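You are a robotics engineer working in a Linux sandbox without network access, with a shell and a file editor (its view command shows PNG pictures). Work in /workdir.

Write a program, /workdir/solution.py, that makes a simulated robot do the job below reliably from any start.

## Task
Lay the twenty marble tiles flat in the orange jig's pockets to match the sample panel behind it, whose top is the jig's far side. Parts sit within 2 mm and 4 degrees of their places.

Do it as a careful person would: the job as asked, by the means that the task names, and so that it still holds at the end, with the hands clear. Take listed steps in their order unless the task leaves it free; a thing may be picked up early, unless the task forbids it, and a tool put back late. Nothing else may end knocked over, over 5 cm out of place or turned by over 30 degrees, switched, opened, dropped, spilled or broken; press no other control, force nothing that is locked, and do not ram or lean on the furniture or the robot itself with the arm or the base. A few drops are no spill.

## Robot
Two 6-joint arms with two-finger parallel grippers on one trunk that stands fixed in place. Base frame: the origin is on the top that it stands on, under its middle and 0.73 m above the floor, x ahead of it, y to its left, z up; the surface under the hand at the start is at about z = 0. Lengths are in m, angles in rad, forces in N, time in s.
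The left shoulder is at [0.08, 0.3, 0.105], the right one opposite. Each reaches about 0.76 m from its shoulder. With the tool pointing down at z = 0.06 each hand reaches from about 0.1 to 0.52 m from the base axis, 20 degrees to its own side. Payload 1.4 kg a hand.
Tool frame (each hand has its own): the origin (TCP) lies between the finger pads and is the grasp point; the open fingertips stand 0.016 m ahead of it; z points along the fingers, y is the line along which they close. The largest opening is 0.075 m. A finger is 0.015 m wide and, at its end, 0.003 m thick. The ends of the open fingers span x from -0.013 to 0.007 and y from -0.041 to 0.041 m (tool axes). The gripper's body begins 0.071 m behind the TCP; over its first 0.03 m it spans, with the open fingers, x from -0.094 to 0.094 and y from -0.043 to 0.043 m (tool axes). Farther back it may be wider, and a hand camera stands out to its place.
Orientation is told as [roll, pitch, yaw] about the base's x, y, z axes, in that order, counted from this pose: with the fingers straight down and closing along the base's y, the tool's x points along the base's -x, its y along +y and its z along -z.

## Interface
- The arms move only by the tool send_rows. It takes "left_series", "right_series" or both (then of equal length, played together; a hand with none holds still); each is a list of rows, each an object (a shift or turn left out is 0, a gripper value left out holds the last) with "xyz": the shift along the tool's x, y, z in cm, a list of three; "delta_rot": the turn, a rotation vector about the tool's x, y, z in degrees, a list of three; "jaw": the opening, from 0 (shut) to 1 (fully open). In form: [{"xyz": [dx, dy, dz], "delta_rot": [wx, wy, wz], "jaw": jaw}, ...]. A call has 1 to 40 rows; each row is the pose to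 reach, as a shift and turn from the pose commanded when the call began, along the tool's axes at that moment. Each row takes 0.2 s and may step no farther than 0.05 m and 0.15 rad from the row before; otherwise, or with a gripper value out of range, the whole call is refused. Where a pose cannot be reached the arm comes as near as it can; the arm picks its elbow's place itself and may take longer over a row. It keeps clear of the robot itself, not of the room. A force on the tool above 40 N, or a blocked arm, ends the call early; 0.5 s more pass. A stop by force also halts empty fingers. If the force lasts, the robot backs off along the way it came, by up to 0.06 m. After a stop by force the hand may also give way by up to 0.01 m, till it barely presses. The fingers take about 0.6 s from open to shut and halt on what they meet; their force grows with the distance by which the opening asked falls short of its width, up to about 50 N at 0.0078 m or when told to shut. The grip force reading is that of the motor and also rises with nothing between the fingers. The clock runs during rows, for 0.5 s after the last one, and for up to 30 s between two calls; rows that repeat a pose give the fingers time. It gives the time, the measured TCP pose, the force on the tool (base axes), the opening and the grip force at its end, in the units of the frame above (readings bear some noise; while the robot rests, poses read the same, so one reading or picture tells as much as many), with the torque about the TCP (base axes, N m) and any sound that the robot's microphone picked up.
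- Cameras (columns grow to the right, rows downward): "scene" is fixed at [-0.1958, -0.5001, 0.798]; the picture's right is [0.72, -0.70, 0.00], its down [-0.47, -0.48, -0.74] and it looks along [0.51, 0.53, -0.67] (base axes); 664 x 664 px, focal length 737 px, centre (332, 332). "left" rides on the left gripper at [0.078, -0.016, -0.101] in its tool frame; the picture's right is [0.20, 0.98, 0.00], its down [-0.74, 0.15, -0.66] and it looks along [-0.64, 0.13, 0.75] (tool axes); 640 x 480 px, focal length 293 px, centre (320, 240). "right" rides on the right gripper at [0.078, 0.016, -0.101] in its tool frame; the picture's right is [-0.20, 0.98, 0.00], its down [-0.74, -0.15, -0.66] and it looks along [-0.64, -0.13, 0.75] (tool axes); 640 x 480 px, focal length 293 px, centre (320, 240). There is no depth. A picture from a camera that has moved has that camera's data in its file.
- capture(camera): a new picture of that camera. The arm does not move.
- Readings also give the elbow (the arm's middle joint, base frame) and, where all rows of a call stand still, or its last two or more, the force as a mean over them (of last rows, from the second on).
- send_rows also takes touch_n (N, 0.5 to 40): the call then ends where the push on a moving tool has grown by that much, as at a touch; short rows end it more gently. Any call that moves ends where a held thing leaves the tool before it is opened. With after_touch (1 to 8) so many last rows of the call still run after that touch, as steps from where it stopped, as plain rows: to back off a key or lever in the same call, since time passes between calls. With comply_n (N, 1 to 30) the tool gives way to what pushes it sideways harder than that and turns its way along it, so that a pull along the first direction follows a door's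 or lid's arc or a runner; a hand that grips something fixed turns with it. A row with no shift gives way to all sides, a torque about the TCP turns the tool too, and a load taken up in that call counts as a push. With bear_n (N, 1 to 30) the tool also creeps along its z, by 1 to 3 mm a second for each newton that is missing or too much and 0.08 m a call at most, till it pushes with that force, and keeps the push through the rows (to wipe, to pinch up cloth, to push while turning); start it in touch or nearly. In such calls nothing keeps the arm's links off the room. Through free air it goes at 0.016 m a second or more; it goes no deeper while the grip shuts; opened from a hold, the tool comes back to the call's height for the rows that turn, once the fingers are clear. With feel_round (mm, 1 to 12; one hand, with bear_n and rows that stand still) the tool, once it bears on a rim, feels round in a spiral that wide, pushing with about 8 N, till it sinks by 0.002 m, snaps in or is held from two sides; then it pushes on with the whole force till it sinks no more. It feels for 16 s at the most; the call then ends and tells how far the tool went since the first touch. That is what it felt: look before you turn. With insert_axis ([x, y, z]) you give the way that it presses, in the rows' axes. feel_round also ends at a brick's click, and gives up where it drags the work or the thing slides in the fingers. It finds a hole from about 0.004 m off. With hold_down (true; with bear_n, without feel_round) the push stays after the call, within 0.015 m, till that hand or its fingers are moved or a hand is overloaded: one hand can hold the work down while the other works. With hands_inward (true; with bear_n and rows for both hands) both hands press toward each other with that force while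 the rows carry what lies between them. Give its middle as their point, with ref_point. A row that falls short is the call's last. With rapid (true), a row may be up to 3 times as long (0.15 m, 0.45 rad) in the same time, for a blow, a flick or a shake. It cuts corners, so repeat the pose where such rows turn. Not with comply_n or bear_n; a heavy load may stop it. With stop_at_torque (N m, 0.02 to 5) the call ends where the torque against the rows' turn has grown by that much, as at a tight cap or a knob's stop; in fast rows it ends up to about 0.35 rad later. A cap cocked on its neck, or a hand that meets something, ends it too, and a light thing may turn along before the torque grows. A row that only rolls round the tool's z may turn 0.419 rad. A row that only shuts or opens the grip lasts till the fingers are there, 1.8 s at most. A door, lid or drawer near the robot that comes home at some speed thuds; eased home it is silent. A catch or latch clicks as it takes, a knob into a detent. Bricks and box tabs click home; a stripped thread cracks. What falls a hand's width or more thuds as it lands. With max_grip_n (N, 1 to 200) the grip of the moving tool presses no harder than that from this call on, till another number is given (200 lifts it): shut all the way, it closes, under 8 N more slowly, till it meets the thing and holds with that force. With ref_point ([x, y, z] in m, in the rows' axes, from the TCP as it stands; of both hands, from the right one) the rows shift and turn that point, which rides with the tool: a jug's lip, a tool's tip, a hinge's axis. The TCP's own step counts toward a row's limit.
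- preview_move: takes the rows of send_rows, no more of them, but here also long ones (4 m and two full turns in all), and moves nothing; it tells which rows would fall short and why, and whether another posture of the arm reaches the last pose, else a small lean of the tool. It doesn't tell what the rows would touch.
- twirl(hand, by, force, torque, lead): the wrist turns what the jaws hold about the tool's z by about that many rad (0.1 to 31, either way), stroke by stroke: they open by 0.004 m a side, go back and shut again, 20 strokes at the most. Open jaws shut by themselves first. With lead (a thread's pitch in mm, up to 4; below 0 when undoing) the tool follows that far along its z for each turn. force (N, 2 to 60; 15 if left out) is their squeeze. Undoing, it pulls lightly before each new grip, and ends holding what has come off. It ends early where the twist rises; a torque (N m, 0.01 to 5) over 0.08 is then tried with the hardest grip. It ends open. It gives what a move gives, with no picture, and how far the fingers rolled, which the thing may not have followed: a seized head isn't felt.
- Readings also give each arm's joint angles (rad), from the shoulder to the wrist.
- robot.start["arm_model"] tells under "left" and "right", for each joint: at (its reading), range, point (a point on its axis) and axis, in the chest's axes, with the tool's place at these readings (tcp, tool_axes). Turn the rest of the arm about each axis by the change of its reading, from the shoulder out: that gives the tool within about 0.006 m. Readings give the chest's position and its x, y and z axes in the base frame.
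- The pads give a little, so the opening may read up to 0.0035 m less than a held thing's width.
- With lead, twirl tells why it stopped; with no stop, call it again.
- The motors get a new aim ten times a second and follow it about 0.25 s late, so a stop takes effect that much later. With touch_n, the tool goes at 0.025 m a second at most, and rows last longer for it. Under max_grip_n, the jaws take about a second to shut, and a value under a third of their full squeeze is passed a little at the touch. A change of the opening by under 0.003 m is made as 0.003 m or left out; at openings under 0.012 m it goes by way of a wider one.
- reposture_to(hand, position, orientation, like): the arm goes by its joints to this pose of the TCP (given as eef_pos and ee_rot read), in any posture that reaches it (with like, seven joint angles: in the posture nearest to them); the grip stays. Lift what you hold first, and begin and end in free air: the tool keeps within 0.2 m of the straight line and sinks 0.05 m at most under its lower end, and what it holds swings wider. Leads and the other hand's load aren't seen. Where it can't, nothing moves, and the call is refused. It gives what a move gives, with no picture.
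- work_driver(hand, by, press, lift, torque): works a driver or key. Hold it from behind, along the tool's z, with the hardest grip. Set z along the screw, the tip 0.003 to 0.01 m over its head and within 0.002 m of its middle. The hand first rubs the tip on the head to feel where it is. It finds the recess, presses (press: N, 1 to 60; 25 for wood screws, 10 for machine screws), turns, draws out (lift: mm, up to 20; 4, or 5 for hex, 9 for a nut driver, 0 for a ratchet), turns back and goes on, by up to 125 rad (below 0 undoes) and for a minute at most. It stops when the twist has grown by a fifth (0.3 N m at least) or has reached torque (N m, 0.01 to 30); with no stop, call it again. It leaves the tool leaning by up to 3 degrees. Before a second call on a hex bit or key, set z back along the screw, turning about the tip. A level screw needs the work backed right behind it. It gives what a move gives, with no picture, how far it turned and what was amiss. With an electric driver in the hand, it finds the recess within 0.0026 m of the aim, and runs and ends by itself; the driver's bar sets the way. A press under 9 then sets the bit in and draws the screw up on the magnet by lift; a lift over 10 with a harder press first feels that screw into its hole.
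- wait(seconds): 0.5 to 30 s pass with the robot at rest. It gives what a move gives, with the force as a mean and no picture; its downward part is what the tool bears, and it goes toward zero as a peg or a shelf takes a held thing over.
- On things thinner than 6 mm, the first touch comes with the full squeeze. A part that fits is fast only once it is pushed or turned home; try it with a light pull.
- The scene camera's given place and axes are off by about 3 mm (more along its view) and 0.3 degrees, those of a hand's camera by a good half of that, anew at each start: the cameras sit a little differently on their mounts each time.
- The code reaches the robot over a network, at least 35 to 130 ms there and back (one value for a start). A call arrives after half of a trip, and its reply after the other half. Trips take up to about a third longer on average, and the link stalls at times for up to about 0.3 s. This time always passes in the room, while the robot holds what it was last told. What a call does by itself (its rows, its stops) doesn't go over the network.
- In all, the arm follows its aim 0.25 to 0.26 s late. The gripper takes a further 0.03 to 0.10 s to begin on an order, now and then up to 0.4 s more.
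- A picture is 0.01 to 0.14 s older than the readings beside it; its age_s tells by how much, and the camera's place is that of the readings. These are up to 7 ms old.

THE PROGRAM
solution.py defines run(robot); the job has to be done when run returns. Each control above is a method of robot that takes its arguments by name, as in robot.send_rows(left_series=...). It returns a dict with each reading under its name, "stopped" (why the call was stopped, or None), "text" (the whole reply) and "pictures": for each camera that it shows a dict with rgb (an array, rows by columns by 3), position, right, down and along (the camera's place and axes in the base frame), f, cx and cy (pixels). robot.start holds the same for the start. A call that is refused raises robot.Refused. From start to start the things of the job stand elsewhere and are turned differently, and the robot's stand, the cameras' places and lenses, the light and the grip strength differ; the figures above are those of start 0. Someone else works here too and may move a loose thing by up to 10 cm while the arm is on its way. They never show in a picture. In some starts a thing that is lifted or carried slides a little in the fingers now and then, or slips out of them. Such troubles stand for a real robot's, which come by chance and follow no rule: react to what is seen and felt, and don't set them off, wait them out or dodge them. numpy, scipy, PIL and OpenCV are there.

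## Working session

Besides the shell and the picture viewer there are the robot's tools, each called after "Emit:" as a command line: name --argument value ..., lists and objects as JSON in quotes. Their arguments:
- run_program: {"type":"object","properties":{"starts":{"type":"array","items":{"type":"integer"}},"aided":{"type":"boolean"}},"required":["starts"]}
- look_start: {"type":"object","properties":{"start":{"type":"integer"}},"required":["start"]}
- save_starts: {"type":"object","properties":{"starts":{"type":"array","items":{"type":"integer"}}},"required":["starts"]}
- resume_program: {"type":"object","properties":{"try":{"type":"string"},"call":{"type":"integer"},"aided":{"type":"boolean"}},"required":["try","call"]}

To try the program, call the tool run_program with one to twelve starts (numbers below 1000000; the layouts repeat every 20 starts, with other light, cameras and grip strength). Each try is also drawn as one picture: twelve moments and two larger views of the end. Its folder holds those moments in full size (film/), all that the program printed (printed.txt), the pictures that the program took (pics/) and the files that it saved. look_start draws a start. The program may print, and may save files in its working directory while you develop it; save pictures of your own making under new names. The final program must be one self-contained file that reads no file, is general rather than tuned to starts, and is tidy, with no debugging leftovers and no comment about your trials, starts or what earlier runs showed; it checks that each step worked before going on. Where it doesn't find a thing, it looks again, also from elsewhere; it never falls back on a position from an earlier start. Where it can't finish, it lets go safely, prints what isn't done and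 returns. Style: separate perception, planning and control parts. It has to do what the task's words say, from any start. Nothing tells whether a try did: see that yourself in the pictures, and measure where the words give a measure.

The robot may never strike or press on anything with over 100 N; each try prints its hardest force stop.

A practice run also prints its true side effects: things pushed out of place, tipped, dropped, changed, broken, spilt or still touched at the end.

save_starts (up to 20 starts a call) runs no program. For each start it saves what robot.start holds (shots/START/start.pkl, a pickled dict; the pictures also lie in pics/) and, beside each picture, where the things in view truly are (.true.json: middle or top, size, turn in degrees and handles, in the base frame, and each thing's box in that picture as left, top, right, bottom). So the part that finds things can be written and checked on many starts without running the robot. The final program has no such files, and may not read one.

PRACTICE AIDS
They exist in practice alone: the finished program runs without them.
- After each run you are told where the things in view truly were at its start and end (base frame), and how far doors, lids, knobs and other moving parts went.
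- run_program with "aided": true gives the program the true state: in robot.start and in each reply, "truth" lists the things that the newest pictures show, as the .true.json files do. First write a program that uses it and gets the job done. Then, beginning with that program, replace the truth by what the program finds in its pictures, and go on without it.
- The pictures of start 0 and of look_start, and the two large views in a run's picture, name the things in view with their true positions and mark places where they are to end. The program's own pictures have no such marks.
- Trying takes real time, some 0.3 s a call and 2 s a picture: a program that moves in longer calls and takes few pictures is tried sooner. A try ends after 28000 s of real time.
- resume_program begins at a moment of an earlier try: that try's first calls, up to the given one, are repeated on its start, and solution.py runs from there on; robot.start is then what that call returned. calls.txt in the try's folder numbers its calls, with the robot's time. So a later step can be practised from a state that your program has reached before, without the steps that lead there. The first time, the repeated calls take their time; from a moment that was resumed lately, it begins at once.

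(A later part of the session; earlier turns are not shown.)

```bash
cd /workdir; cat parts/a_head.py parts/b_percept.py
```

```text
"""Lay twenty marble tiles in the jig's pockets so that they match the sample panel.

The file has four parts: geometry, perception, planning and control; run() ties them together.
Lengths are in m and angles in rad. Poses are 4 x 4 matrices in the robot's base frame.
"""
import copy
import functools
import itertools
from collections import namedtuple

import cv2
import numpy as np
from scipy.optimize import linear_sum_assignment
from scipy.spatial.transform import Rotation

# ======================================================================================
# Geometry
# ======================================================================================

MM = 0.001
DEG = np.pi / 180
SIDES = ("left", "right")

# ---- Poses ---------------------------------------------------------------------------

inverse = np.linalg.inv


def turn(vector):
    vector = np.asarray(vector, float)
    return Rotation.from_rotvec(vector.reshape(-1, 3)).as_matrix().reshape(vector.shape[:-1] + (3, 3))


def turn_x(angle):
    return turn(np.multiply.outer(angle, [1, 0, 0]))


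def turn_y(angle):
    return turn(np.multiply.outer(angle, [0, 1, 0]))


def turn_z(angle):
    return turn(np.multiply.outer(angle, [0, 0, 1]))


def make_pose(rotation=np.eye(3), position=(0, 0, 0)):
    pose = np.zeros(np.broadcast_shapes(np.shape(rotation)[:-2], np.shape(position)[:-1]) + (4, 4))
    pose[..., :3, :3], pose[..., :3, 3], pose[..., 3, 3] = rotation, position, 1
    return pose


def apply(pose, points):
    shift = pose[..., :3, 3] if np.ndim(points) == 1 else pose[..., None, :3, 3]
    return np.asarray(points) @ np.swapaxes(pose[..., :3, :3], -1, -2) + shift


def nudge(pose, step):
    """The pose shifted by step[:3] and turned about its own origin by step[3:]."""
    return make_pose(turn(step[..., 3:]) @ pose[..., :3, :3], pose[..., :3, 3] + step[..., :3])


def difference(goal, pose):
    """The step that nudges pose onto goal."""
    rotation = Rotation.from_matrix(goal[..., :3, :3] @ np.swapaxes(pose[..., :3, :3], -1, -2))
    return np.concatenate([goal[..., :3, 3] - pose[..., :3, 3], rotation.as_rotvec()], -1)


def carried_step(start, end):
    """The matrix that turns a nudge about one point into the same motion as a nudge about another."""
    matrix = np.eye(6)
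    matrix[:3, 3:] = np.cross(np.eye(3), end - start).T
    return matrix


def raised(pose, height):
    return make_pose(position=np.multiply.outer(height, [0, 0, 1])) @ pose


def yaw_of(pose):
    return np.arctan2(pose[..., 1, 0], pose[..., 0, 0])


def spread(*sigmas):
    """A covariance with these standard deviations."""
    return np.diag(np.square(sigmas))


def flat_spread(shift, yaw):
    """The covariance of a thing that is known to lie flat."""
    return spread(shift, shift, 0.03 * MM, 0.03 * DEG, 0.03 * DEG, yaw)


class Box:
    def __init__(self, pose, half):
        self.pose, self.half = pose, np.asarray(half)

    @staticmethod
    def between(frame, low, high):
        return Box(frame @ make_pose(position=np.add(low, high) / 2), np.subtract(high, low) / 2)

    @property
    def xy(self):
        return self.pose[:2, 3]

    def corners(self):
        return apply(self.pose, np.array(list(itertools.product((-1, 1), repeat=3))) * self.half)

    def distance(self, points):
        """Distance of points from the surface, below zero inside."""
        beyond = np.abs(apply(inverse(self.pose), points)) - self.half
        return np.linalg.norm(np.maximum(beyond, 0), axis=-1) + np.minimum(beyond.max(-1), 0)


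# ---- Tiles, jig and workstation ------------------------------------------------------

PITCH = 30 * MM
TILE_HEIGHT = 15 * MM
LONG = (57 * MM, 27 * MM, TILE_HEIGHT)
SQUARE = (27 * MM, 27 * MM, TILE_HEIGHT)
TILE_SIZES = {"white": LONG, "green": LONG, "red": SQUARE, "yellow": SQUARE}

FLOOR = 8 * MM
RIB_TOP = 13 * MM
LAID_TOP = FLOOR + TILE_HEIGHT
PLATE = np.array([[-100, -100], [110, -100], [110, 100], [-100, 100]]) * MM

# Pockets as (row, column, rows, columns); row 0 is the far side, column 0 the left one.
PINWHEEL = [(0, 0, 2, 1), (0, 1, 1, 2), (1, 2, 2, 1), (2, 0, 1, 2), (1, 1, 1, 1)]
POCKETS = [(r + top, c + left, h, w) for top in (0, 3) for left in (0, 3) for r, c, h, w in PINWHEEL]


class Tile(Box):
    """A tile: its colour, the pose of its middle and how well that is known.

    Its z is the axis nearest to upright, so a tile that stands on an edge has its size in another order.
    """

    def __init__(self, colour, pose, covariance=None, size=None):
        self.size = size or TILE_SIZES[colour]
        super().__init__(pose, np.array(self.size) / 2)
        self.colour, self.covariance = colour, covariance
        self.prior = pose, covariance
        self.match, self.support, self.seen = 0.0, 0.0, 0

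    def moved_to(self, pose, covariance):
        return Tile(self.colour, pose, covariance, self.size)

    @property
    def lies_flat(self):
        return self.size[2] == TILE_HEIGHT

    @property
    def is_stray(self):
        """Whether it lies otherwise than flat on the bench."""
        return self.pose[2, 3] > TILE_HEIGHT / 2 + MM

    def face_up(self):
        """The same tile with its size in the usual order, and its upper broad face as its top."""
        length, _, normal = self.pose[:3, np.argsort(-self.half, kind="stable")].T
        normal = np.copysign(1, normal[2]) * normal
        return Tile(self.colour, make_pose(np.c_[length, np.cross(normal, length), normal], self.pose[:3, 3]))

    @property
    def symmetry(self):
        return np.pi / 2 if self.half[0] == self.half[1] else np.pi

    def alike(self, pose):
        """All poses in which the tile fills the same space as in this one."""
        return pose @ make_pose(turn_z(np.arange(0, 1.99 * np.pi, self.symmetry)))


def pocket_pose(jig, pocket):
    """The pose of a tile that lies in this pocket."""
    row, column, rows, columns = pocket
    middle = [(3 - row - rows / 2) * PITCH, (3 - column - columns / 2) * PITCH, FLOOR + TILE_HEIGHT / 2]
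    return jig @ make_pose(turn_z(np.pi / 2 if columns > rows else 0), middle)


def rib_segments():
    """The middle lines of the ribs' tops in the jig's frame, cell by cell."""
    ends = set()
    for row, column, rows, columns in POCKETS:
        for r in range(row, row + rows):
            ends |= {((r, c), (r + 1, c)) for c in (column, column + columns)}
        for c in range(column, column + columns):
            ends |= {((r, c), (r, c + 1)) for r in (row, row + rows)}
    flat = (3 - np.array(sorted(ends))) * PITCH
    return np.concatenate([flat, np.full((len(flat), 2, 1), RIB_TOP)], axis=2)


RIBS = rib_segments()
PANEL_MIDDLE = np.array([0.254, 0, 0.12])


def over_jig(jig, xy, margin=0.0):
    local = (xy - jig[:2, 3]) @ jig[:2, :2]
    return np.all((local > PLATE.min(0) - margin) & (local < PLATE.max(0) + margin), axis=-1)


def jig_boxes(jig):
    """The bench, the jig's plate and the block that its ribs enclose."""
    return [Box.between(jig, (-2, -2, -0.05), (2, 2, 0)), Box.between(jig, (*PLATE.min(0), -0.05), (*PLATE.max(0), FLOOR)),
            Box.between(jig, RIBS.min((0, 1)) * [1, 1, 0], RIBS.max((0, 1)))]


def furniture(jig):
    """Keep-out boxes for what is built round the jig: sample panel and its foot, board, display stand, walls."""
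    return [Box.between(jig @ make_pose(turn_y(30 * DEG), (0.207, 0, 0)), (-0.018, -0.115, 0.01), (0.08, 0.115, 0.285)),
            Box.between(jig, (0.2, -0.115, -0.05), (0.37, 0.115, 0.014)),
            Box.between(jig @ make_pose(turn_y(28 * DEG), (0.173, 0, 0)), (0, -0.75, 0), (0.1, -0.285, 0.31)),
            Box.between(jig, (-0.115, -1.2, -0.05), (0.11, -0.378, 0.06)),
            Box.between(jig, (-1.0, 0.487, -0.1), (1.0, 1.0, 2.0)),
            Box.between(jig, (0.388, -2.0, -0.1), (1.0, 1.0, 2.0))]

# ======================================================================================
# Perception
# ======================================================================================

HAND_BODY_ROW = 350
FINGER_OUTLINE = np.array([[6.7, 6.6, -7], [6.6, 2.56, 15.6], [5.7, 0.05, 15.5], [-5.8, 0, 15.2], [-21.5, 0.6, -3.9]]) * MM


def stated_pose(picture):
    """The camera's pose as the picture states it: x right, y down, z along the view."""
    left, _, right = np.linalg.svd(np.array([picture["right"], picture["down"], picture["along"]]).T)
    return make_pose(left @ right, picture["position"])


class View:
    """A picture, the pose of its camera and the pixels that the robot's own hand covers."""

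    def __init__(self, picture, pose, covariance):
        self.rgb = cv2.GaussianBlur(np.asarray(picture["rgb"], np.float32), (0, 0), 0.55)
        self.focal = picture["f"]
        self.centre = np.array([picture["cx"], picture["cy"]]) - 0.5
        self.pose, self.covariance = pose, covariance
        self.prior = pose, covariance
        self.support, self.seen = 0.0, 0
        self.clear = np.ones(self.rgb.shape[:2], np.float32)
        self.clear[:3], self.clear[-3:], self.clear[:, :3], self.clear[:, -3:] = 0, 0, 0, 0

    @property
    def eye(self):
        return self.pose[:3, 3]

    def pixels(self, local):
        return np.where(local[..., 2:] > 0, self.focal * local[..., :2] / np.maximum(local[..., 2:], 1e-3) + self.centre, -99)

    def project(self, points):
        return self.pixels(apply(inverse(self.pose), points))

    def on_plane(self, pixels, height):
        """Where the rays through these pixels meet a level plane; far away if they never do."""
        flat = (np.asarray(pixels) - self.centre) / self.focal
        rays = np.concatenate([flat, np.ones_like(flat[..., :1])], -1) @ self.pose[:3, :3].T
        return self.eye + rays * (height - self.eye[2]) / np.minimum(rays[..., 2:], -1e-3)

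    def cover_hand(self, mount, opening):
        for side in (-1, 1):
            sections = self.pixels(apply(inverse(mount), finger_sections(opening, side)))
            for lower, upper in zip(sections, sections[1:]):
                hull = cv2.convexHull(np.round(np.r_[lower, upper]).astype(np.int32))
                cv2.fillConvexPoly(self.clear, hull, 0)
                cv2.polylines(self.clear, [hull], True, 0, 7)
        self.clear[HAND_BODY_ROW:] = 0

    def cover_solids(self, boxes, spheres):
        """Marks where these things stand between the camera and the bench."""
        rows, columns = np.mgrid[2:self.clear.shape[0]:4, 2:self.clear.shape[1]:4]
        ends = self.on_plane(np.stack([columns, rows], -1), TILE_HEIGHT).reshape(-1, 3)
        rays = (ends - self.eye) / np.linalg.norm(ends - self.eye, axis=1, keepdims=True)
        centres = spheres[:, :3] - self.eye
        along = rays @ centres.T
        behind = (along > 0) & (np.sum(centres ** 2, axis=1) - along ** 2 < spheres[:, 3] ** 2)
        covered = (hidden_by(self, ends, boxes) | behind.any(1)).reshape(rows.shape)
        self.clear[cv2.resize(covered.astype(np.uint8), self.clear.shape[::-1], interpolation=cv2.INTER_NEAREST) > 0] = 0

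    def is_clear(self, pixels):
        return sample(self.clear, pixels) > 0.99

    def is_near(self, xy):
        """Whether the camera looks down on this place steeply enough."""
        return np.linalg.norm(xy - self.eye[:2], axis=-1) < 2.2 * self.eye[2]

    def shows(self, points, blockers=()):
        return self.is_clear(self.project(points)) & ~hidden_by(self, points, blockers)

    def colours(self):
        return classify_colours(self)

    def slopes(self):
        """The colours' slopes to the right and downward, scaled so that a plain edge comes to about one."""
        smooth = np.sqrt(cv2.GaussianBlur(self.rgb, (0, 0), 0.5) + 4)
        across, down = (cv2.Sobel(smooth, cv2.CV_32F, *order, scale=0.125) for order in ((1, 0), (0, 1)))
        scale = cv2.dilate(np.sqrt(np.sum(across ** 2 + down ** 2, axis=2)), np.ones((5, 5)))[..., None] + 0.12
        return across / scale, down / scale


def sample(image, pixels):
    """The image's values at these pixels, zero outside it."""
    flat = np.clip(pixels, -9, 9999).reshape(-1, 2).astype(np.float32)
    padded = np.zeros((len(flat) // 512 + 1, 512, 2), np.float32)
    padded.reshape(-1, 2)[:len(flat)] = flat
    values = cv2.remap(image, padded, None, cv2.INTER_LINEAR)
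    return values.reshape((-1,) + image.shape[2:])[:len(flat)].reshape(pixels.shape[:-1] + image.shape[2:])


def ramp(value, low, high):
    return np.clip((value - low) / (high - low), 0, 1).astype(np.float32)


def classify_colours(view):
    """How much each pixel looks like each material, judged against the bench's wood."""
    log = np.log(cv2.GaussianBlur(view.rgb, (0, 0), 0.8) + 4)
    red, yellow, light = log[..., 0] - log[..., 1], log[..., 1] - log[..., 2], log.mean(2)
    rows, columns = np.mgrid[:red.shape[0]:4, :red.shape[1]:4]
    ground = view.on_plane(np.stack([columns, rows], -1), 0)
    near = (np.abs(ground[..., 0] - 0.32) < 0.32) & (np.abs(ground[..., 1]) < 0.6) & (view.clear[::4, ::4] > 0)
    tints = np.stack([red, yellow, light], -1)[::4, ::4]
    woody = near & (np.abs(tints[..., 0] - 0.18) < 0.12) & (np.abs(tints[..., 1] - 0.15) < 0.17)
    wood = np.median(tints[woody], axis=0) if woody.sum() > 150 else np.array([0.18, 0.14, np.median(light)])
    red, yellow, light = red - wood[0], yellow - wood[1], light - wood[2]
    crimson = 0.85 * (red - 0.2) - yellow
    return {
        "green": ramp(-red, 0.17, 0.27) * ramp(yellow, -0.09, -0.03),
        "yellow": ramp(yellow - np.maximum(red, 0), 0.16, 0.3),
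        "red": ramp(red, 0.18, 0.28) * ramp(crimson, 0.07, 0.15),
        "white": ramp(-red - yellow + 0.2 * np.maximum(light, 0), 0.08, 0.15) * ramp(light, -0.35, -0.05)
        * ramp(red, -0.27, -0.2),
        "orange": ramp(red, 0.1, 0.2) * ramp(crimson, 0.15, 0.07) * ramp(yellow - red, 0.2, 0.1),
        "wood": ramp(np.hypot(red, yellow * 0.8), 0.11, 0.07),
    }


# ---- Edges ---------------------------------------------------------------------------

def points_along(view, starts, ends, spacing=4.0, margin=3.0):
    """Points on segments, evenly spaced in the picture; also their directions and segments' numbers."""
    lengths = np.minimum(np.linalg.norm(view.project(ends) - view.project(starts), axis=1), 400)
    counts = np.maximum(((lengths - 2 * margin) / spacing + 1).astype(int), 0)
    index = np.repeat(np.arange(len(starts)), counts)
    rank = np.arange(len(index)) - np.repeat(np.cumsum(counts) - counts, counts)
    share = 0.5 + (rank - (counts[index] - 1) / 2) * spacing / lengths[index]
    directions = (ends - starts)[index]
    return starts[index] + directions * share[:, None], directions, index


def image_normals(view, points, directions, outward):
    """The points' pixels, and the edge's normals there that point the way of outward."""
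    pixels = view.project(points)
    along = view.project(points + directions * 1e-3) - pixels
    normals = along[:, ::-1] * [-1, 1] / (np.linalg.norm(along, axis=1, keepdims=True) + 1e-12)
< truncated lines 355-407 >
...els, normals, radius):
    """Where a rib's light top runs; normals point away from its visible flank."""
    profile, offsets = profiles(view, pixels, normals, radius)
    grey = profile.mean(2)
    response = shifted(grey, 0) - (shifted(grey, -3) + shifted(grey, 3)) / 2
    warm = ramp(np.log((shifted(profile, 0)[..., 0] + 4) / (shifted(profile, 0)[..., 2] + 4)), 0.15, 0.3)
    offset, strength = best_peak(response, warm * (shifted(grey, 0) > shifted(grey, -3) - 3), offsets, radius)
    return offset, ramp(strength, 2.5, 9)


def hidden_by(view, points, boxes, margin=0.7 * MM):
    """Which points lie behind one of these boxes."""
    hidden = np.zeros(len(points), bool)
    for box in boxes:
        back = inverse(box.pose)
        eye = apply(back, view.eye)
        rays = apply(back, points) - eye + 1e-12
        first, second = (-box.half - margin - eye) / rays, (box.half + margin - eye) / rays
        enter, leave = np.minimum(first, second).max(1), np.maximum(first, second).min(1)
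        hidden |= (enter < leave) & (enter < 1) & (leave > 0)
    return hidden


def face_spots(view, tile, normal, others):
    """The spots of a tile's face that show, and their colours; None if there are too few."""
    first, second = np.eye(3)[normal == 0]
    grid = np.linspace(-0.75, 0.75, 6)
    points = apply(tile.pose, np.array([normal + a * first + b * second for a in grid for b in grid]) * tile.half)
    pixels = view.project(points)
    shown = view.is_clear(pixels) & ~hidden_by(view, points, others, 0)
    return (points[shown], sample(view.rgb, pixels[shown])) if shown.sum() >= 3 else None


def colours_near(points, spots, colours):
    nearest = np.argsort(np.linalg.norm(points[:, None] - spots, axis=2), axis=1)[:, :7]
    return np.median(colours[nearest], axis=1)


def tile_edges(view, tile, others, top_only):
    """The edges of a tile that can be measured: their ends, outward ways and the faces inside."""
    eye = apply(inverse(tile.pose), view.eye)
    up, sides = np.eye(3)[2], np.array([(1, 0, 0), (0, 1, 0), (-1, 0, 0), (0, -1, 0)], float)
    aheads = np.roll(sides, -1, axis=0)
    rims = view.project(apply(tile.pose, np.array([sides + up, sides + up + 0.1 * aheads, sides - up]) * tile.half))
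    along, down = rims[1] - rims[0], rims[2] - rims[0]
    widths = np.abs(along[:, 0] * down[:, 1] - along[:, 1] * down[:, 0]) / (np.linalg.norm(along, axis=1) + 1e-12)
    widths *= sides @ eye > np.abs(sides) @ tile.half
    top = face_spots(view, tile, up, others)
    edges = []
    for k, (side, ahead) in enumerate(zip(sides, aheads)):
        if top is not None and not 1.6 < widths[k] < 3:
            level = up * (0.3 if 0 < widths[k] < 3 else 1)
            edges.append((side + level - ahead, side + level + ahead, side, top))
        face = face_spots(view, tile, side, others) if widths[k] >= 3 else None
        if face is None:
            continue
        if not top_only:
            edges.append((side - up - ahead, side - up + ahead, -up, face))
        for way, neighbour in ((ahead, (k + 1) % 4), (-ahead, (k - 1) % 4)):
            if widths[neighbour] < 1.6:
                edges.append((side + way + up, side + way - up * (0.2 if top_only else 1), way, face))
    if not edges:
        return None
    starts, ends, outward, faces = zip(*edges)
    half = tile.half - BEVEL
    return apply(tile.pose, starts * half), apply(tile.pose, ends * half), outward @ tile.pose[:3, :3].T, faces


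def measure_tile(view, tile, others, top_only, radius):
    """Edge points of a tile, the pixels where they were found, their normals and weights."""
    edges = tile_edges(view, tile, others, top_only)
    if edges is None:
        return None
    starts, ends, outward, faces = edges
    points, directions, index = points_along(view, starts, ends)
    pixels, normals = image_normals(view, points, directions, outward[index])
    keep = view.is_clear(pixels) & ~hidden_by(view, points, others)
    if keep.sum() < 3:
        return None
    inside = np.concatenate([colours_near(points[keep & (index == k)], *face) for k, face in enumerate(faces)])
    offset, weight = find_steps(view, pixels[keep], normals[keep], inside, radius)
    return points[keep], pixels[keep] + normals[keep] * offset[:, None], normals[keep], weight


def measure_ribs(view, jig, tiles, radius):
    points, directions, _ = points_along(view, apply(jig, RIBS[:, 0]), apply(jig, RIBS[:, 1]), 6.0, 6.0)
    pixels, normals = image_normals(view, points, directions, np.array([0, 0, 1.0]))
    keep = view.is_clear(pixels) & ~hidden_by(view, points, tiles, 2.2 * MM)
    if keep.sum() < 3:
        return None
    offset, weight = find_ridges(view, pixels[keep], normals[keep], radius)
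    return points[keep], pixels[keep] + normals[keep] * offset[:, None], normals[keep], weight


# ---- Fitting -------------------------------------------------------------------------

EDGE_NOISE = 0.6


def edge_terms(view, points, found, normals):
    """Each edge's miss in pixels, and how it changes as its point moves."""
    local = apply(inverse(view.pose), points)
    miss = np.sum((view.pixels(local) - found) * normals, axis=1)
    slope = np.c_[normals, -np.sum(normals * local[:, :2], axis=1) / local[:, 2]] * view.focal / local[:, 2:]
    return miss, slope @ view.pose[:3, :3].T


def rigid_slopes(slope, points, origin):
    return np.c_[slope, np.cross(points - origin, slope)]


def fit(view, radii, jig, tiles=(), held=None, blockers=(), rigid=False):
    """Refines the camera's pose and those of the tiles, all together, from the picture's edges.

    The tiles stand still in the world and a held one rides with the camera. Each starts from its pose
    and is drawn toward its prior. Each is told its new covariance, how many edge points of it showed
    and what share of them bore it out; the view is told the same of the jig's ribs. With rigid, the
    tiles in the world stay at their priors.
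    """
    bodies = [view] + list(tiles) + ([held] if held else [])
    solids = bodies[1:] + list(blockers)
    begun, stiffness = [body.prior[0] for body in bodies], [np.linalg.inv(body.prior[1]) for body in bodies]
    moved = np.array([difference(body.pose, start) for body, start in zip(bodies, begun)])
    if rigid:
        stiffness[1:1 + len(tiles)] = [1e4 * matrix for matrix in stiffness[1:1 + len(tiles)]]
    if held:
        moved[-1] = difference(begun[0] @ inverse(view.pose) @ held.pose, begun[-1])
    for radius in radii:
        found = [measure_ribs(view, jig, solids, radius)]
        for tile in bodies[1:]:
            others = [other for other in solids if other is not tile and np.linalg.norm(other.xy - tile.xy) < 0.13]
            in_jig = tile is not held and over_jig(jig, tile.xy)
            found.append(measure_tile(view, tile, others, in_jig, min(radius, 2) if tile is held else radius))
        anchors = [np.eye(4)] + [inverse(body.pose) for body in bodies[1:]]
        for scale in (0.7 * radius, 0.45 * radius, 0.3 * radius):
            normal_matrix, gradient = np.zeros((6 * len(bodies),) * 2), np.zeros(6 * len(bodies))
            for k, (body, measured) in enumerate(zip(bodies, found)):
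                own = np.arange(6 * k, 6 * k + 6)
                normal_matrix[np.ix_(own, own)] += stiffness[k]
                gradient[own] += stiffness[k] @ moved[k]
                if measured is None:
                    body.seen, body.support = 0, 0.0
                    continue
                points, pixels, normals, weight = measured
                points = apply(body.pose @ anchors[k], points) if k else points
                miss, slope = edge_terms(view, points, pixels, normals)
                body.seen, body.support = len(miss), np.mean((np.abs(miss) < 0.9) & (weight > 0.2))
                if k == 0:
                    slopes = -rigid_slopes(slope, points, view.eye)
                else:
                    slopes = rigid_slopes(slope, points, body.pose[:3, 3])
                    if body is not held:
                        slopes, own = np.c_[-rigid_slopes(slope, points, view.eye), slopes], np.r_[0:6, own]
                weighted = slopes.T * weight / (1 + (miss / scale) ** 2) / EDGE_NOISE ** 2
                normal_matrix[np.ix_(own, own)] += weighted @ slopes
                gradient[own] += weighted @ miss
            moved -= np.linalg.solve(normal_matrix, gradient).reshape(-1, 6)
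            for body, start, step in zip(bodies, begun, moved):
                body.pose = nudge(start, step)
            if held:
                held.pose = view.pose @ inverse(begun[0]) @ held.pose
    covariance = np.linalg.inv(normal_matrix)
    for k, body in enumerate(bodies):
        body.covariance = covariance[6 * k:6 * k + 6, 6 * k:6 * k + 6]


def fit_mount(picture, mount, opening):
    """The camera's true pose on the hand, from the outline of the fingertips, and the share of it that fitted."""
    view = View(picture, mount, None)
    prior = np.linalg.inv(spread(2 * MM, 1.5 * MM, 2 * MM, 0.1 * DEG, 0.1 * DEG, 0.1 * DEG))
    outlines = [(FINGER_OUTLINE + [0, opening / 2, 0]) * [1, side, 1] for side in (-1, 1)]
    starts, ends = np.concatenate([o[:-1] for o in outlines]), np.concatenate([o[1:] for o in outlines])
    outward = np.array([[0, 1, 0], [0, 0, 1], [0, -1, 0], [0, -1, 0]] * 2) * np.repeat([[1, -1, 1], [1, 1, 1]], 4, axis=0)
    moved = np.zeros(6)
    for radius in (10, 7, 4, 2, 1.5):
        points, directions, index = points_along(view, starts, ends, 2.5, 1.8)
        pixels, normals = image_normals(view, points, directions, outward[index])
        dark = np.median(sample(view.rgb, view.project(np.array([[0, s * (opening / 2 + MM), -5 * MM] for s in (-1, 1)]))), 0)
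        offset, weight = find_steps(view, pixels, normals, np.tile(dark, (len(pixels), 1)), radius)
        for scale in (0.7 * radius, 0.45 * radius, 0.3 * radius):
            miss, slope = edge_terms(view, points, pixels + normals * offset[:, None], normals)
            slopes = -rigid_slopes(slope, points, view.eye)
            weighted = slopes.T * weight / (1 + (miss / scale) ** 2) / 0.4 ** 2
            moved -= np.linalg.solve(weighted @ slopes + prior, weighted @ miss + prior @ moved)
            view.pose = nudge(mount, moved)
    return view.pose, np.mean((np.abs(miss) < 0.5) & (weight > 0.3))


# ---- Finding things ------------------------------------------------------------------

def plan_view(view, image, middle, height, size, step):
    """The image redrawn from above on a level square; rows run along x and columns along y."""
    ticks = (np.arange(size) - size // 2) * step
    x, y = np.meshgrid(ticks + middle[0], ticks + middle[1], indexing="ij")
    return sample(image, view.project(np.stack([x, y, np.full_like(x, height)], -1)))


def drawn(polygon, size, step):
    """The convex hull of points (x, y) drawn as a plan view about the origin."""
    canvas = np.zeros((size, size), np.uint8)
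    corners = np.round((polygon[:, ::-1] / step + size // 2) * 16).astype(np.int32)
    cv2.fillConvexPoly(canvas, cv2.convexHull(corners), 1, shift=4)
    return canvas.astype(np.float32)


def match_tile(view, colour, image, middle, foot):
    """The level tile near middle whose outline best covers the colour, and a score up to 1."""
    step, height = 1.5 * MM, foot + TILE_HEIGHT / 2
    likeness = plan_view(view, image * view.clear, middle, height, 125, step)
    known = plan_view(view, view.clear, middle, height, 125, step)
    best = None, -1.0
    tile = Tile(colour, np.eye(4), None)
    for yaw in np.arange(0, tile.symmetry, 6 * DEG):
        tile.pose = make_pose(turn_z(yaw), [*middle, height])
        outline = view.on_plane(view.project(tile.corners()), height)[:, :2] - middle
        whole, top = drawn(outline, 81, step), drawn(outline[1::2], 81, step)
        ring = cv2.dilate(whole, np.ones((7, 7))) - whole
        inner = 0.55 * top + 0.45 * whole if colour == "white" else whole
        shown, filled, spilt = (cv2.matchTemplate(a, b / b.sum(), cv2.TM_CCORR)
                                for a, b in ((known, inner), (likeness, inner), (likeness, ring)))
        score = (filled + 0.85 * (1 - shown)) - 0.7 * spilt - 3 * np.maximum(0.55 - shown, 0)
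        at = np.unravel_index(score.argmax(), score.shape)
        if score[at] > best[1]:
            best = make_pose(turn_z(yaw), [*(middle + (np.array(at) - 22) * step), height]), score[at]
    tile = Tile(colour, best[0], flat_spread(6 * MM, 6 * DEG))
    tile.match = best[1]
    return tile


def silhouette(view, tile, grow=0):
    canvas = np.zeros(view.clear.shape, np.uint8)
    hull = cv2.convexHull(np.round(np.clip(view.project(tile.corners()), -2000, 2000)).astype(np.int32))
    cv2.fillConvexPoly(canvas, hull, 1)
    if grow:
        cv2.polylines(canvas, [hull], True, 1, 2 * grow + 1)
    return canvas > 0


def surround_share(view, tile, names):
    """The share of a band round the tile that shows one of these materials."""
    angles = np.linspace(0, 2 * np.pi, 40, endpoint=False)
    ring = np.c_[np.cos(angles), np.sin(angles), np.zeros(40)] * (tile.half * 1.25 + 12 * MM) - [0, 0, tile.half[2]]
    points = apply(tile.pose, ring)
    pixels = view.project(points)
    pixels = pixels[view.is_clear(pixels) & ~hidden_by(view, points, [tile], 2 * MM)]
    return np.mean(np.max([sample(view.colours[name], pixels) for name in names], axis=0)) if len(pixels) else 0.0


def find_tiles(view, wanted, ignore=(), foot=0.0, colours=tuple(TILE_SIZES)):
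    """Level tiles whose place wanted(xy) accepts, apart from those in ignore."""
    tiles = []
    for colour in colours:
        image = view.colours[colour] * view.clear
        for known in ignore:
            image[silhouette(view, known, 2)] = 0
        blobs = cv2.morphologyEx((image > 0.5).astype(np.uint8), cv2.MORPH_OPEN, np.ones((3, 3)))
        count, labels, stats, _ = cv2.connectedComponentsWithStats(blobs)
        for label in np.flatnonzero(stats[1:, cv2.CC_STAT_AREA] > 30) + 1:
            rest = labels == label
            for _ in range(3):
                depth = cv2.distanceTransform(rest.astype(np.uint8), cv2.DIST_L2, 3)
                core = np.argwhere(depth > 0.8 * depth.max())[:, ::-1]
                seed = core[np.argmin(np.linalg.norm(core - core.mean(0), axis=1))]
                middle = view.on_plane(seed, foot + TILE_HEIGHT / 2)
                if not (view.is_near(middle[:2]) and wanted(middle[:2])):
                    break
                area = silhouette(view, Tile(colour, make_pose(position=middle), None)).sum()
                if not 0.3 * area < rest.sum() < 4 * area:
                    break
                tile = match_tile(view, colour, image, middle[:2], foot)
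                if tile.match < 0.5:
                    break
                tiles.append(tile)
                rest &= ~silhouette(view, tile, 2)
                if not rest.any():
                    break
    return tiles
```

```bash
cd /workdir; cat parts/b_qjig.py; cat dev.py
```

```text
def match_jig(view, middle, reach, yaws):
    """The jig's pose within reach of middle that best explains the orange plate and its ribs, and a score."""
    step, size = 2 * MM, 171
    orange = cv2.morphologyEx(view.colours["orange"], cv2.MORPH_CLOSE, np.ones((5, 5))) * view.clear
    grey = np.clip(view.rgb[..., 1], 0, 255).astype(np.uint8)
    ridges = cv2.GaussianBlur(ramp(view.rgb[..., 1] - cv2.medianBlur(grey, 7), 2, 14) * orange, (0, 0), 1.2)
    span = size + 2 * int(reach / step)
    orange, wood = (plan_view(view, image, middle, FLOOR, span, step) for image in (orange, view.colours["wood"] * view.clear))
    ridges = cv2.GaussianBlur(plan_view(view, ridges, middle, RIB_TOP, span, step), (0, 0), 0.8)
    best = None, 0.0
    for yaw in yaws:
        flat = turn_z(yaw)[:2, :2]
        plate = drawn(PLATE @ flat.T, size, step)
        ring = cv2.dilate(plate, np.ones((17, 17))) - plate
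        ribs = np.zeros((size, size), np.uint8)
        cv2.polylines(ribs, list(np.round(((RIBS[..., :2] @ flat.T)[..., ::-1] / step + size // 2) * 16).astype(np.int32)),
                      False, 255, 1, cv2.LINE_AA, 4)
        ribs = np.float32(ribs / ribs.sum()) - plate / plate.sum()
        score = (cv2.matchTemplate(orange, (plate - 2 * ring) / plate.sum(), cv2.TM_CCORR)
                 - cv2.matchTemplate(wood, plate / plate.sum(), cv2.TM_CCORR) + 2 * cv2.matchTemplate(ridges, ribs, cv2.TM_CCORR))
        at = np.unravel_index(score.argmax(), score.shape)
        if score[at] > best[1]:
            best = make_pose(turn_z(yaw), [*(middle + (np.array(at) - len(score) // 2) * step), 0]), score[at]
    return best


def find_jig(view):
    """The jig's pose from a camera whose own pose is trusted, or None; also the share of its ribs that showed."""
    jig, _ = match_jig(view, np.array([0.35, 0.0]), 0.4, np.arange(-45, 45, 3) * DEG)
    if jig is None:
        return None, 0
    trial = copy.copy(view)
    slopes = carried_step(jig[:3, 3], view.eye)
    trial.prior = view.pose, slopes @ flat_spread(4 * MM, 2 * DEG) @ slopes.T
    fit(trial, (4, 3, 2, 1.5), jig)
    jig = view.pose @ inverse(trial.pose) @ jig
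    return make_pose(turn_z(yaw_of(jig)), [*jig[:2, 3], 0]), trial.support * (trial.seen > 20)


def cells_of(pocket):
    row, column, rows, columns = pocket
    return np.array([(c + 0.5, r + 0.5) for r in range(row, row + rows) for c in range(column, column + columns)])


def read_panel(view, jig):
    """Each pocket's colour on the sample panel, or None where the panel doesn't show plainly.

    The four small tiles fix the panel's grid in the picture; every cell is then read at several points.
    """
    colours = view.colours
    warm = np.maximum(np.maximum(colours["red"], colours["orange"]), colours["yellow"]) * view.clear
    _, _, stats, centres = cv2.connectedComponentsWithStats(cv2.morphologyEx((warm > 0.5).astype(np.uint8), cv2.MORPH_CLOSE, np.ones((3, 3))))
    behind = apply(inverse(jig), view.on_plane(centres, TILE_HEIGHT))[:, 0] > PLATE[:, 0].max() + 0.03
    spots = centres[behind & (stats[:, cv2.CC_STAT_AREA] > 40) & (stats[:, cv2.CC_STAT_AREA] < 5000)][:16]
    squares = np.float32([cells_of(pocket)[0] for pocket in POCKETS if pocket[2:] == (1, 1)])
    probes = np.array([[0, 0], [0.25, 0.25], [0.25, -0.25], [-0.25, 0.25], [-0.25, -0.25]])
    upright = make_pose(position=apply(jig, [0.25, 0, 0.1])) @ make_pose(jig[:3, :3])
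    best = None, 0.55
    for chosen in itertools.combinations(spots, 4):
        eye = apply(inverse(upright), view.eye)
        rays = np.c_[(np.array(chosen) - view.centre) / view.focal, np.ones(4)] @ (upright[:3, :3].T @ view.pose[:3, :3]).T
        hits = eye - rays * eye[0] / np.maximum(rays[:, :1], 1e-3)
        order = sorted(range(4), key=lambda k: -hits[k, 2])
        order = sorted(order[:2], key=lambda k: -hits[k, 1]) + sorted(order[2:], key=lambda k: -hits[k, 1])
        mapping = cv2.getPerspectiveTransform(squares, np.float32(chosen)[order])
        pattern, worst = [], 1.0
        for pocket in POCKETS:
            pixels = cv2.perspectiveTransform((cells_of(pocket)[:, None] + probes).reshape(1, -1, 2), mapping)[0]
            shares = {name: sample(colours[name] * view.clear, pixels).mean() for name in ("green", "white", "yellow")}
            if pocket[2:] == (1, 1):
                shares = {"yellow": shares["yellow"], "red": sample(warm, pixels).mean() - shares["yellow"]}
            else:
                del shares["yellow"]
            pattern.append(max(shares, key=shares.get))
            worst = min(worst, shares[pattern[-1]])
            if worst < best[1]:
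                break
        else:
            best = dict(zip(POCKETS, pattern)), worst
    return best


def align_with_jig(view, jig):
    """Moves a camera whose pose is only roughly known to where the jig's ribs fit; False if they never do."""
    expected, covariance = view.prior
    starts = np.random.default_rng(0).multivariate_normal(np.zeros(6), covariance / 2, 15)
    for step in [np.zeros(6), *starts]:
        view.pose = nudge(expected, step)
        found, _ = match_jig(view, jig[:2, 3], 0.05, yaw_of(jig) + np.arange(-9, 10, 3) * DEG)
        if found is not None:
            view.pose = jig @ inverse(found) @ view.pose
            fit(view, (14, 10, 6, 3, 1.5), jig)
            if view.support > 0.8 and view.seen > 80:
                return True
    view.pose, view.covariance = view.prior
    return False
import glob, json, pickle, sys, time
_src=''.join(open(f).read() for f in sorted(glob.glob('/workdir/parts/[a-y]_*.py')))
open('/workdir/v/all.py','w').write(_src)
exec(compile(_src,'/workdir/v/all.py','exec'))
np.set_printoptions(precision=2,suppress=True,linewidth=200)
def load(fn):
    p=json.load(open(fn[:-4]+'.json')); p={k:np.array(v) if isinstance(v,list) else v for k,v in p.items()}
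    p['rgb']=cv2.imread(fn)[...,::-1].copy(); return p
def start(s): return pickle.load(open(f'/workdir/shots/{s}/start.pkl','rb'))
def truth(s): return json.load(open(f'/workdir/shots/{s}/pics/000_scene.true.json'))['things']
def nominal(S):
    s=1 if S=='left' else -1
    T=np.eye(4); R=np.array([[0.2030*s,-0.7386,-0.6429],[0.9792,0.1531*s,0.1332*s],[0,-0.6565,0.7543]])
    U,_,V=np.linalg.svd(R); T[:3,:3]=U@V; T[:3,3]=[0.0776,-0.016*s,-0.1003]; return T
def canvas(view,k=1):
    im=np.clip(view.rgb[...,::-1],0,255).astype('u1')
    return cv2.resize(im,None,fx=k,fy=k,interpolation=cv2.INTER_CUBIC)
def draw_tile(im,view,t,k=1,col=(255,0,255)):
    c=(view.project(t.corners())+.5)*k-.5
    for i in range(8):
        for b in(1,2,4):
            if not i&b and (i&1 or b==1 or True):
                cv2.line(im,tuple(np.clip(c[i]*16,-1e5,1e5).astype(int)),tuple(np.clip(c[i|b]*16,-1e5,1e5).astype(int)),col if (i&1) else tuple(int(x*.6) for x in col),1,cv2.LINE_AA,4)
def draw_jig(im,view,jig,k=1,col=(255,255,0)):
    for s in RIBS:
        c=(view.project(apply(jig,s))+.5)*k-.5
        cv2.line(im,tuple(np.clip(c[0]*16,-1e5,1e5).astype(int)),tuple(np.clip(c[1]*16,-1e5,1e5).astype(int)),col,1,cv2.LINE_AA,4)
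def labels(view):
    im=np.zeros(view.rgb.shape,'f4')
    for n,c in dict(green=(0,200,0),yellow=(0,255,255),red=(0,0,255),white=(255,255,255),orange=(0,130,255),wood=(90,60,40)).items():
        im+=view.colours[n][...,None]*np.array(c,'f4')
    return np.clip(im*(.3+.7*view.clear[...,None]),0,255).astype('u1')
def sheet(ims,n,fn='/workdir/v/a.png'):
    ims=list(ims)
    while len(ims)%n: ims.append(np.zeros_like(ims[0]))
    cv2.imwrite(fn,np.vstack([np.hstack(ims[i:i+n]) for i in range(0,len(ims),n)]))
def picmap(run,log):
    fs=sorted((f for f in glob.glob(run+'/pics/*.png') if not f.split('/')[-1].startswith('000')),key=lambda f:int(f.split('/')[-1].split('_')[0]))
    ns=[i+1 for i,(n,kw,r) in enumerate(log) if n=='capture']
    return dict(zip(ns,fs))
_runs={}
def runlog(k):
    if k not in _runs:
        run=sorted(glob.glob('/workdir/runs/%03d_*%s'%(int(str(k).split(':')[0]),'start'+str(k).split(':')[1] if ':' in str(k) else '')))[0]; L=pickle.load(open(run+'/log.pkl','rb')); L['pm']=picmap(run,L['log']); _runs[k]=L
    return _runs[k]
def unpk(p):
    t=Tile(p[0],p[1].copy(),p[2][1],p[5] if len(p)>5 else None); t.prior=p[2]; t.support,t.seen=p[3:5]; return t
def restore(k,n):
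    """bench, view, held as they were before the study of call n"""
    L=runlog(k); s=L['states'][n]; name,kw,r=L['log'][n-1]; cam=kw['camera']
    pic=dict(r['pictures'][cam]); pic['rgb']=cv2.imread(L['pm'][n])[...,::-1].copy()
    b=Bench(s['jig']); b.pattern=s['pattern']; b.loose=[unpk(p) for p in s['loose']]; [b.mark_laid(k) for k in s['laid']]
    v=View(pic,*s['prior']); H=s['hands']
    if cam!='scene': v.cover_hand(H[cam]['mount'],H[cam]['opening'])
    v.cover_solids(b.fixtures,np.concatenate([MAST]+[arm_spheres(S,h['pose'])[HAND_SPHERES.stop if S==cam else 0:] for S,h in H.items()]))
    return b,v,(unpk(s['held']) if s['held'] else None),s,cam
def truths(k,n): return [x for x in runlog(k)['log'][n-1][2].get('truth',[]) if 'marble' in x['name']]
def crop(view,t,others=(),top=False,K=5,R=70,radius=1.5,label=''):
    im=canvas(view,K); draw_tile(im,view,t,K)
    m=measure_tile(view,t,list(others),top,radius)
    if m is not None:
        miss,_=edge_terms(view,*m[:3])
        for p,w,e in zip(m[1],m[3],miss): cv2.circle(im,tuple(((p+.5)*K-.5).astype(int)),2,(0,0,255) if w<=.2 else (0,255,255) if abs(e)>.9 else (255,0,0),-1)
    c=(view.project(t.pose[:3,3])*K).astype(int); im=cv2.copyMakeBorder(im,R*K,R*K,R*K,R*K,0)
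    im=im[c[1]:c[1]+2*R*K,c[0]:c[0]+2*R*K].copy(); cv2.putText(im,f'{label} {t.seen}/{t.support:.2f}',(5,20),0,.7,(255,0,255),2); return im
```

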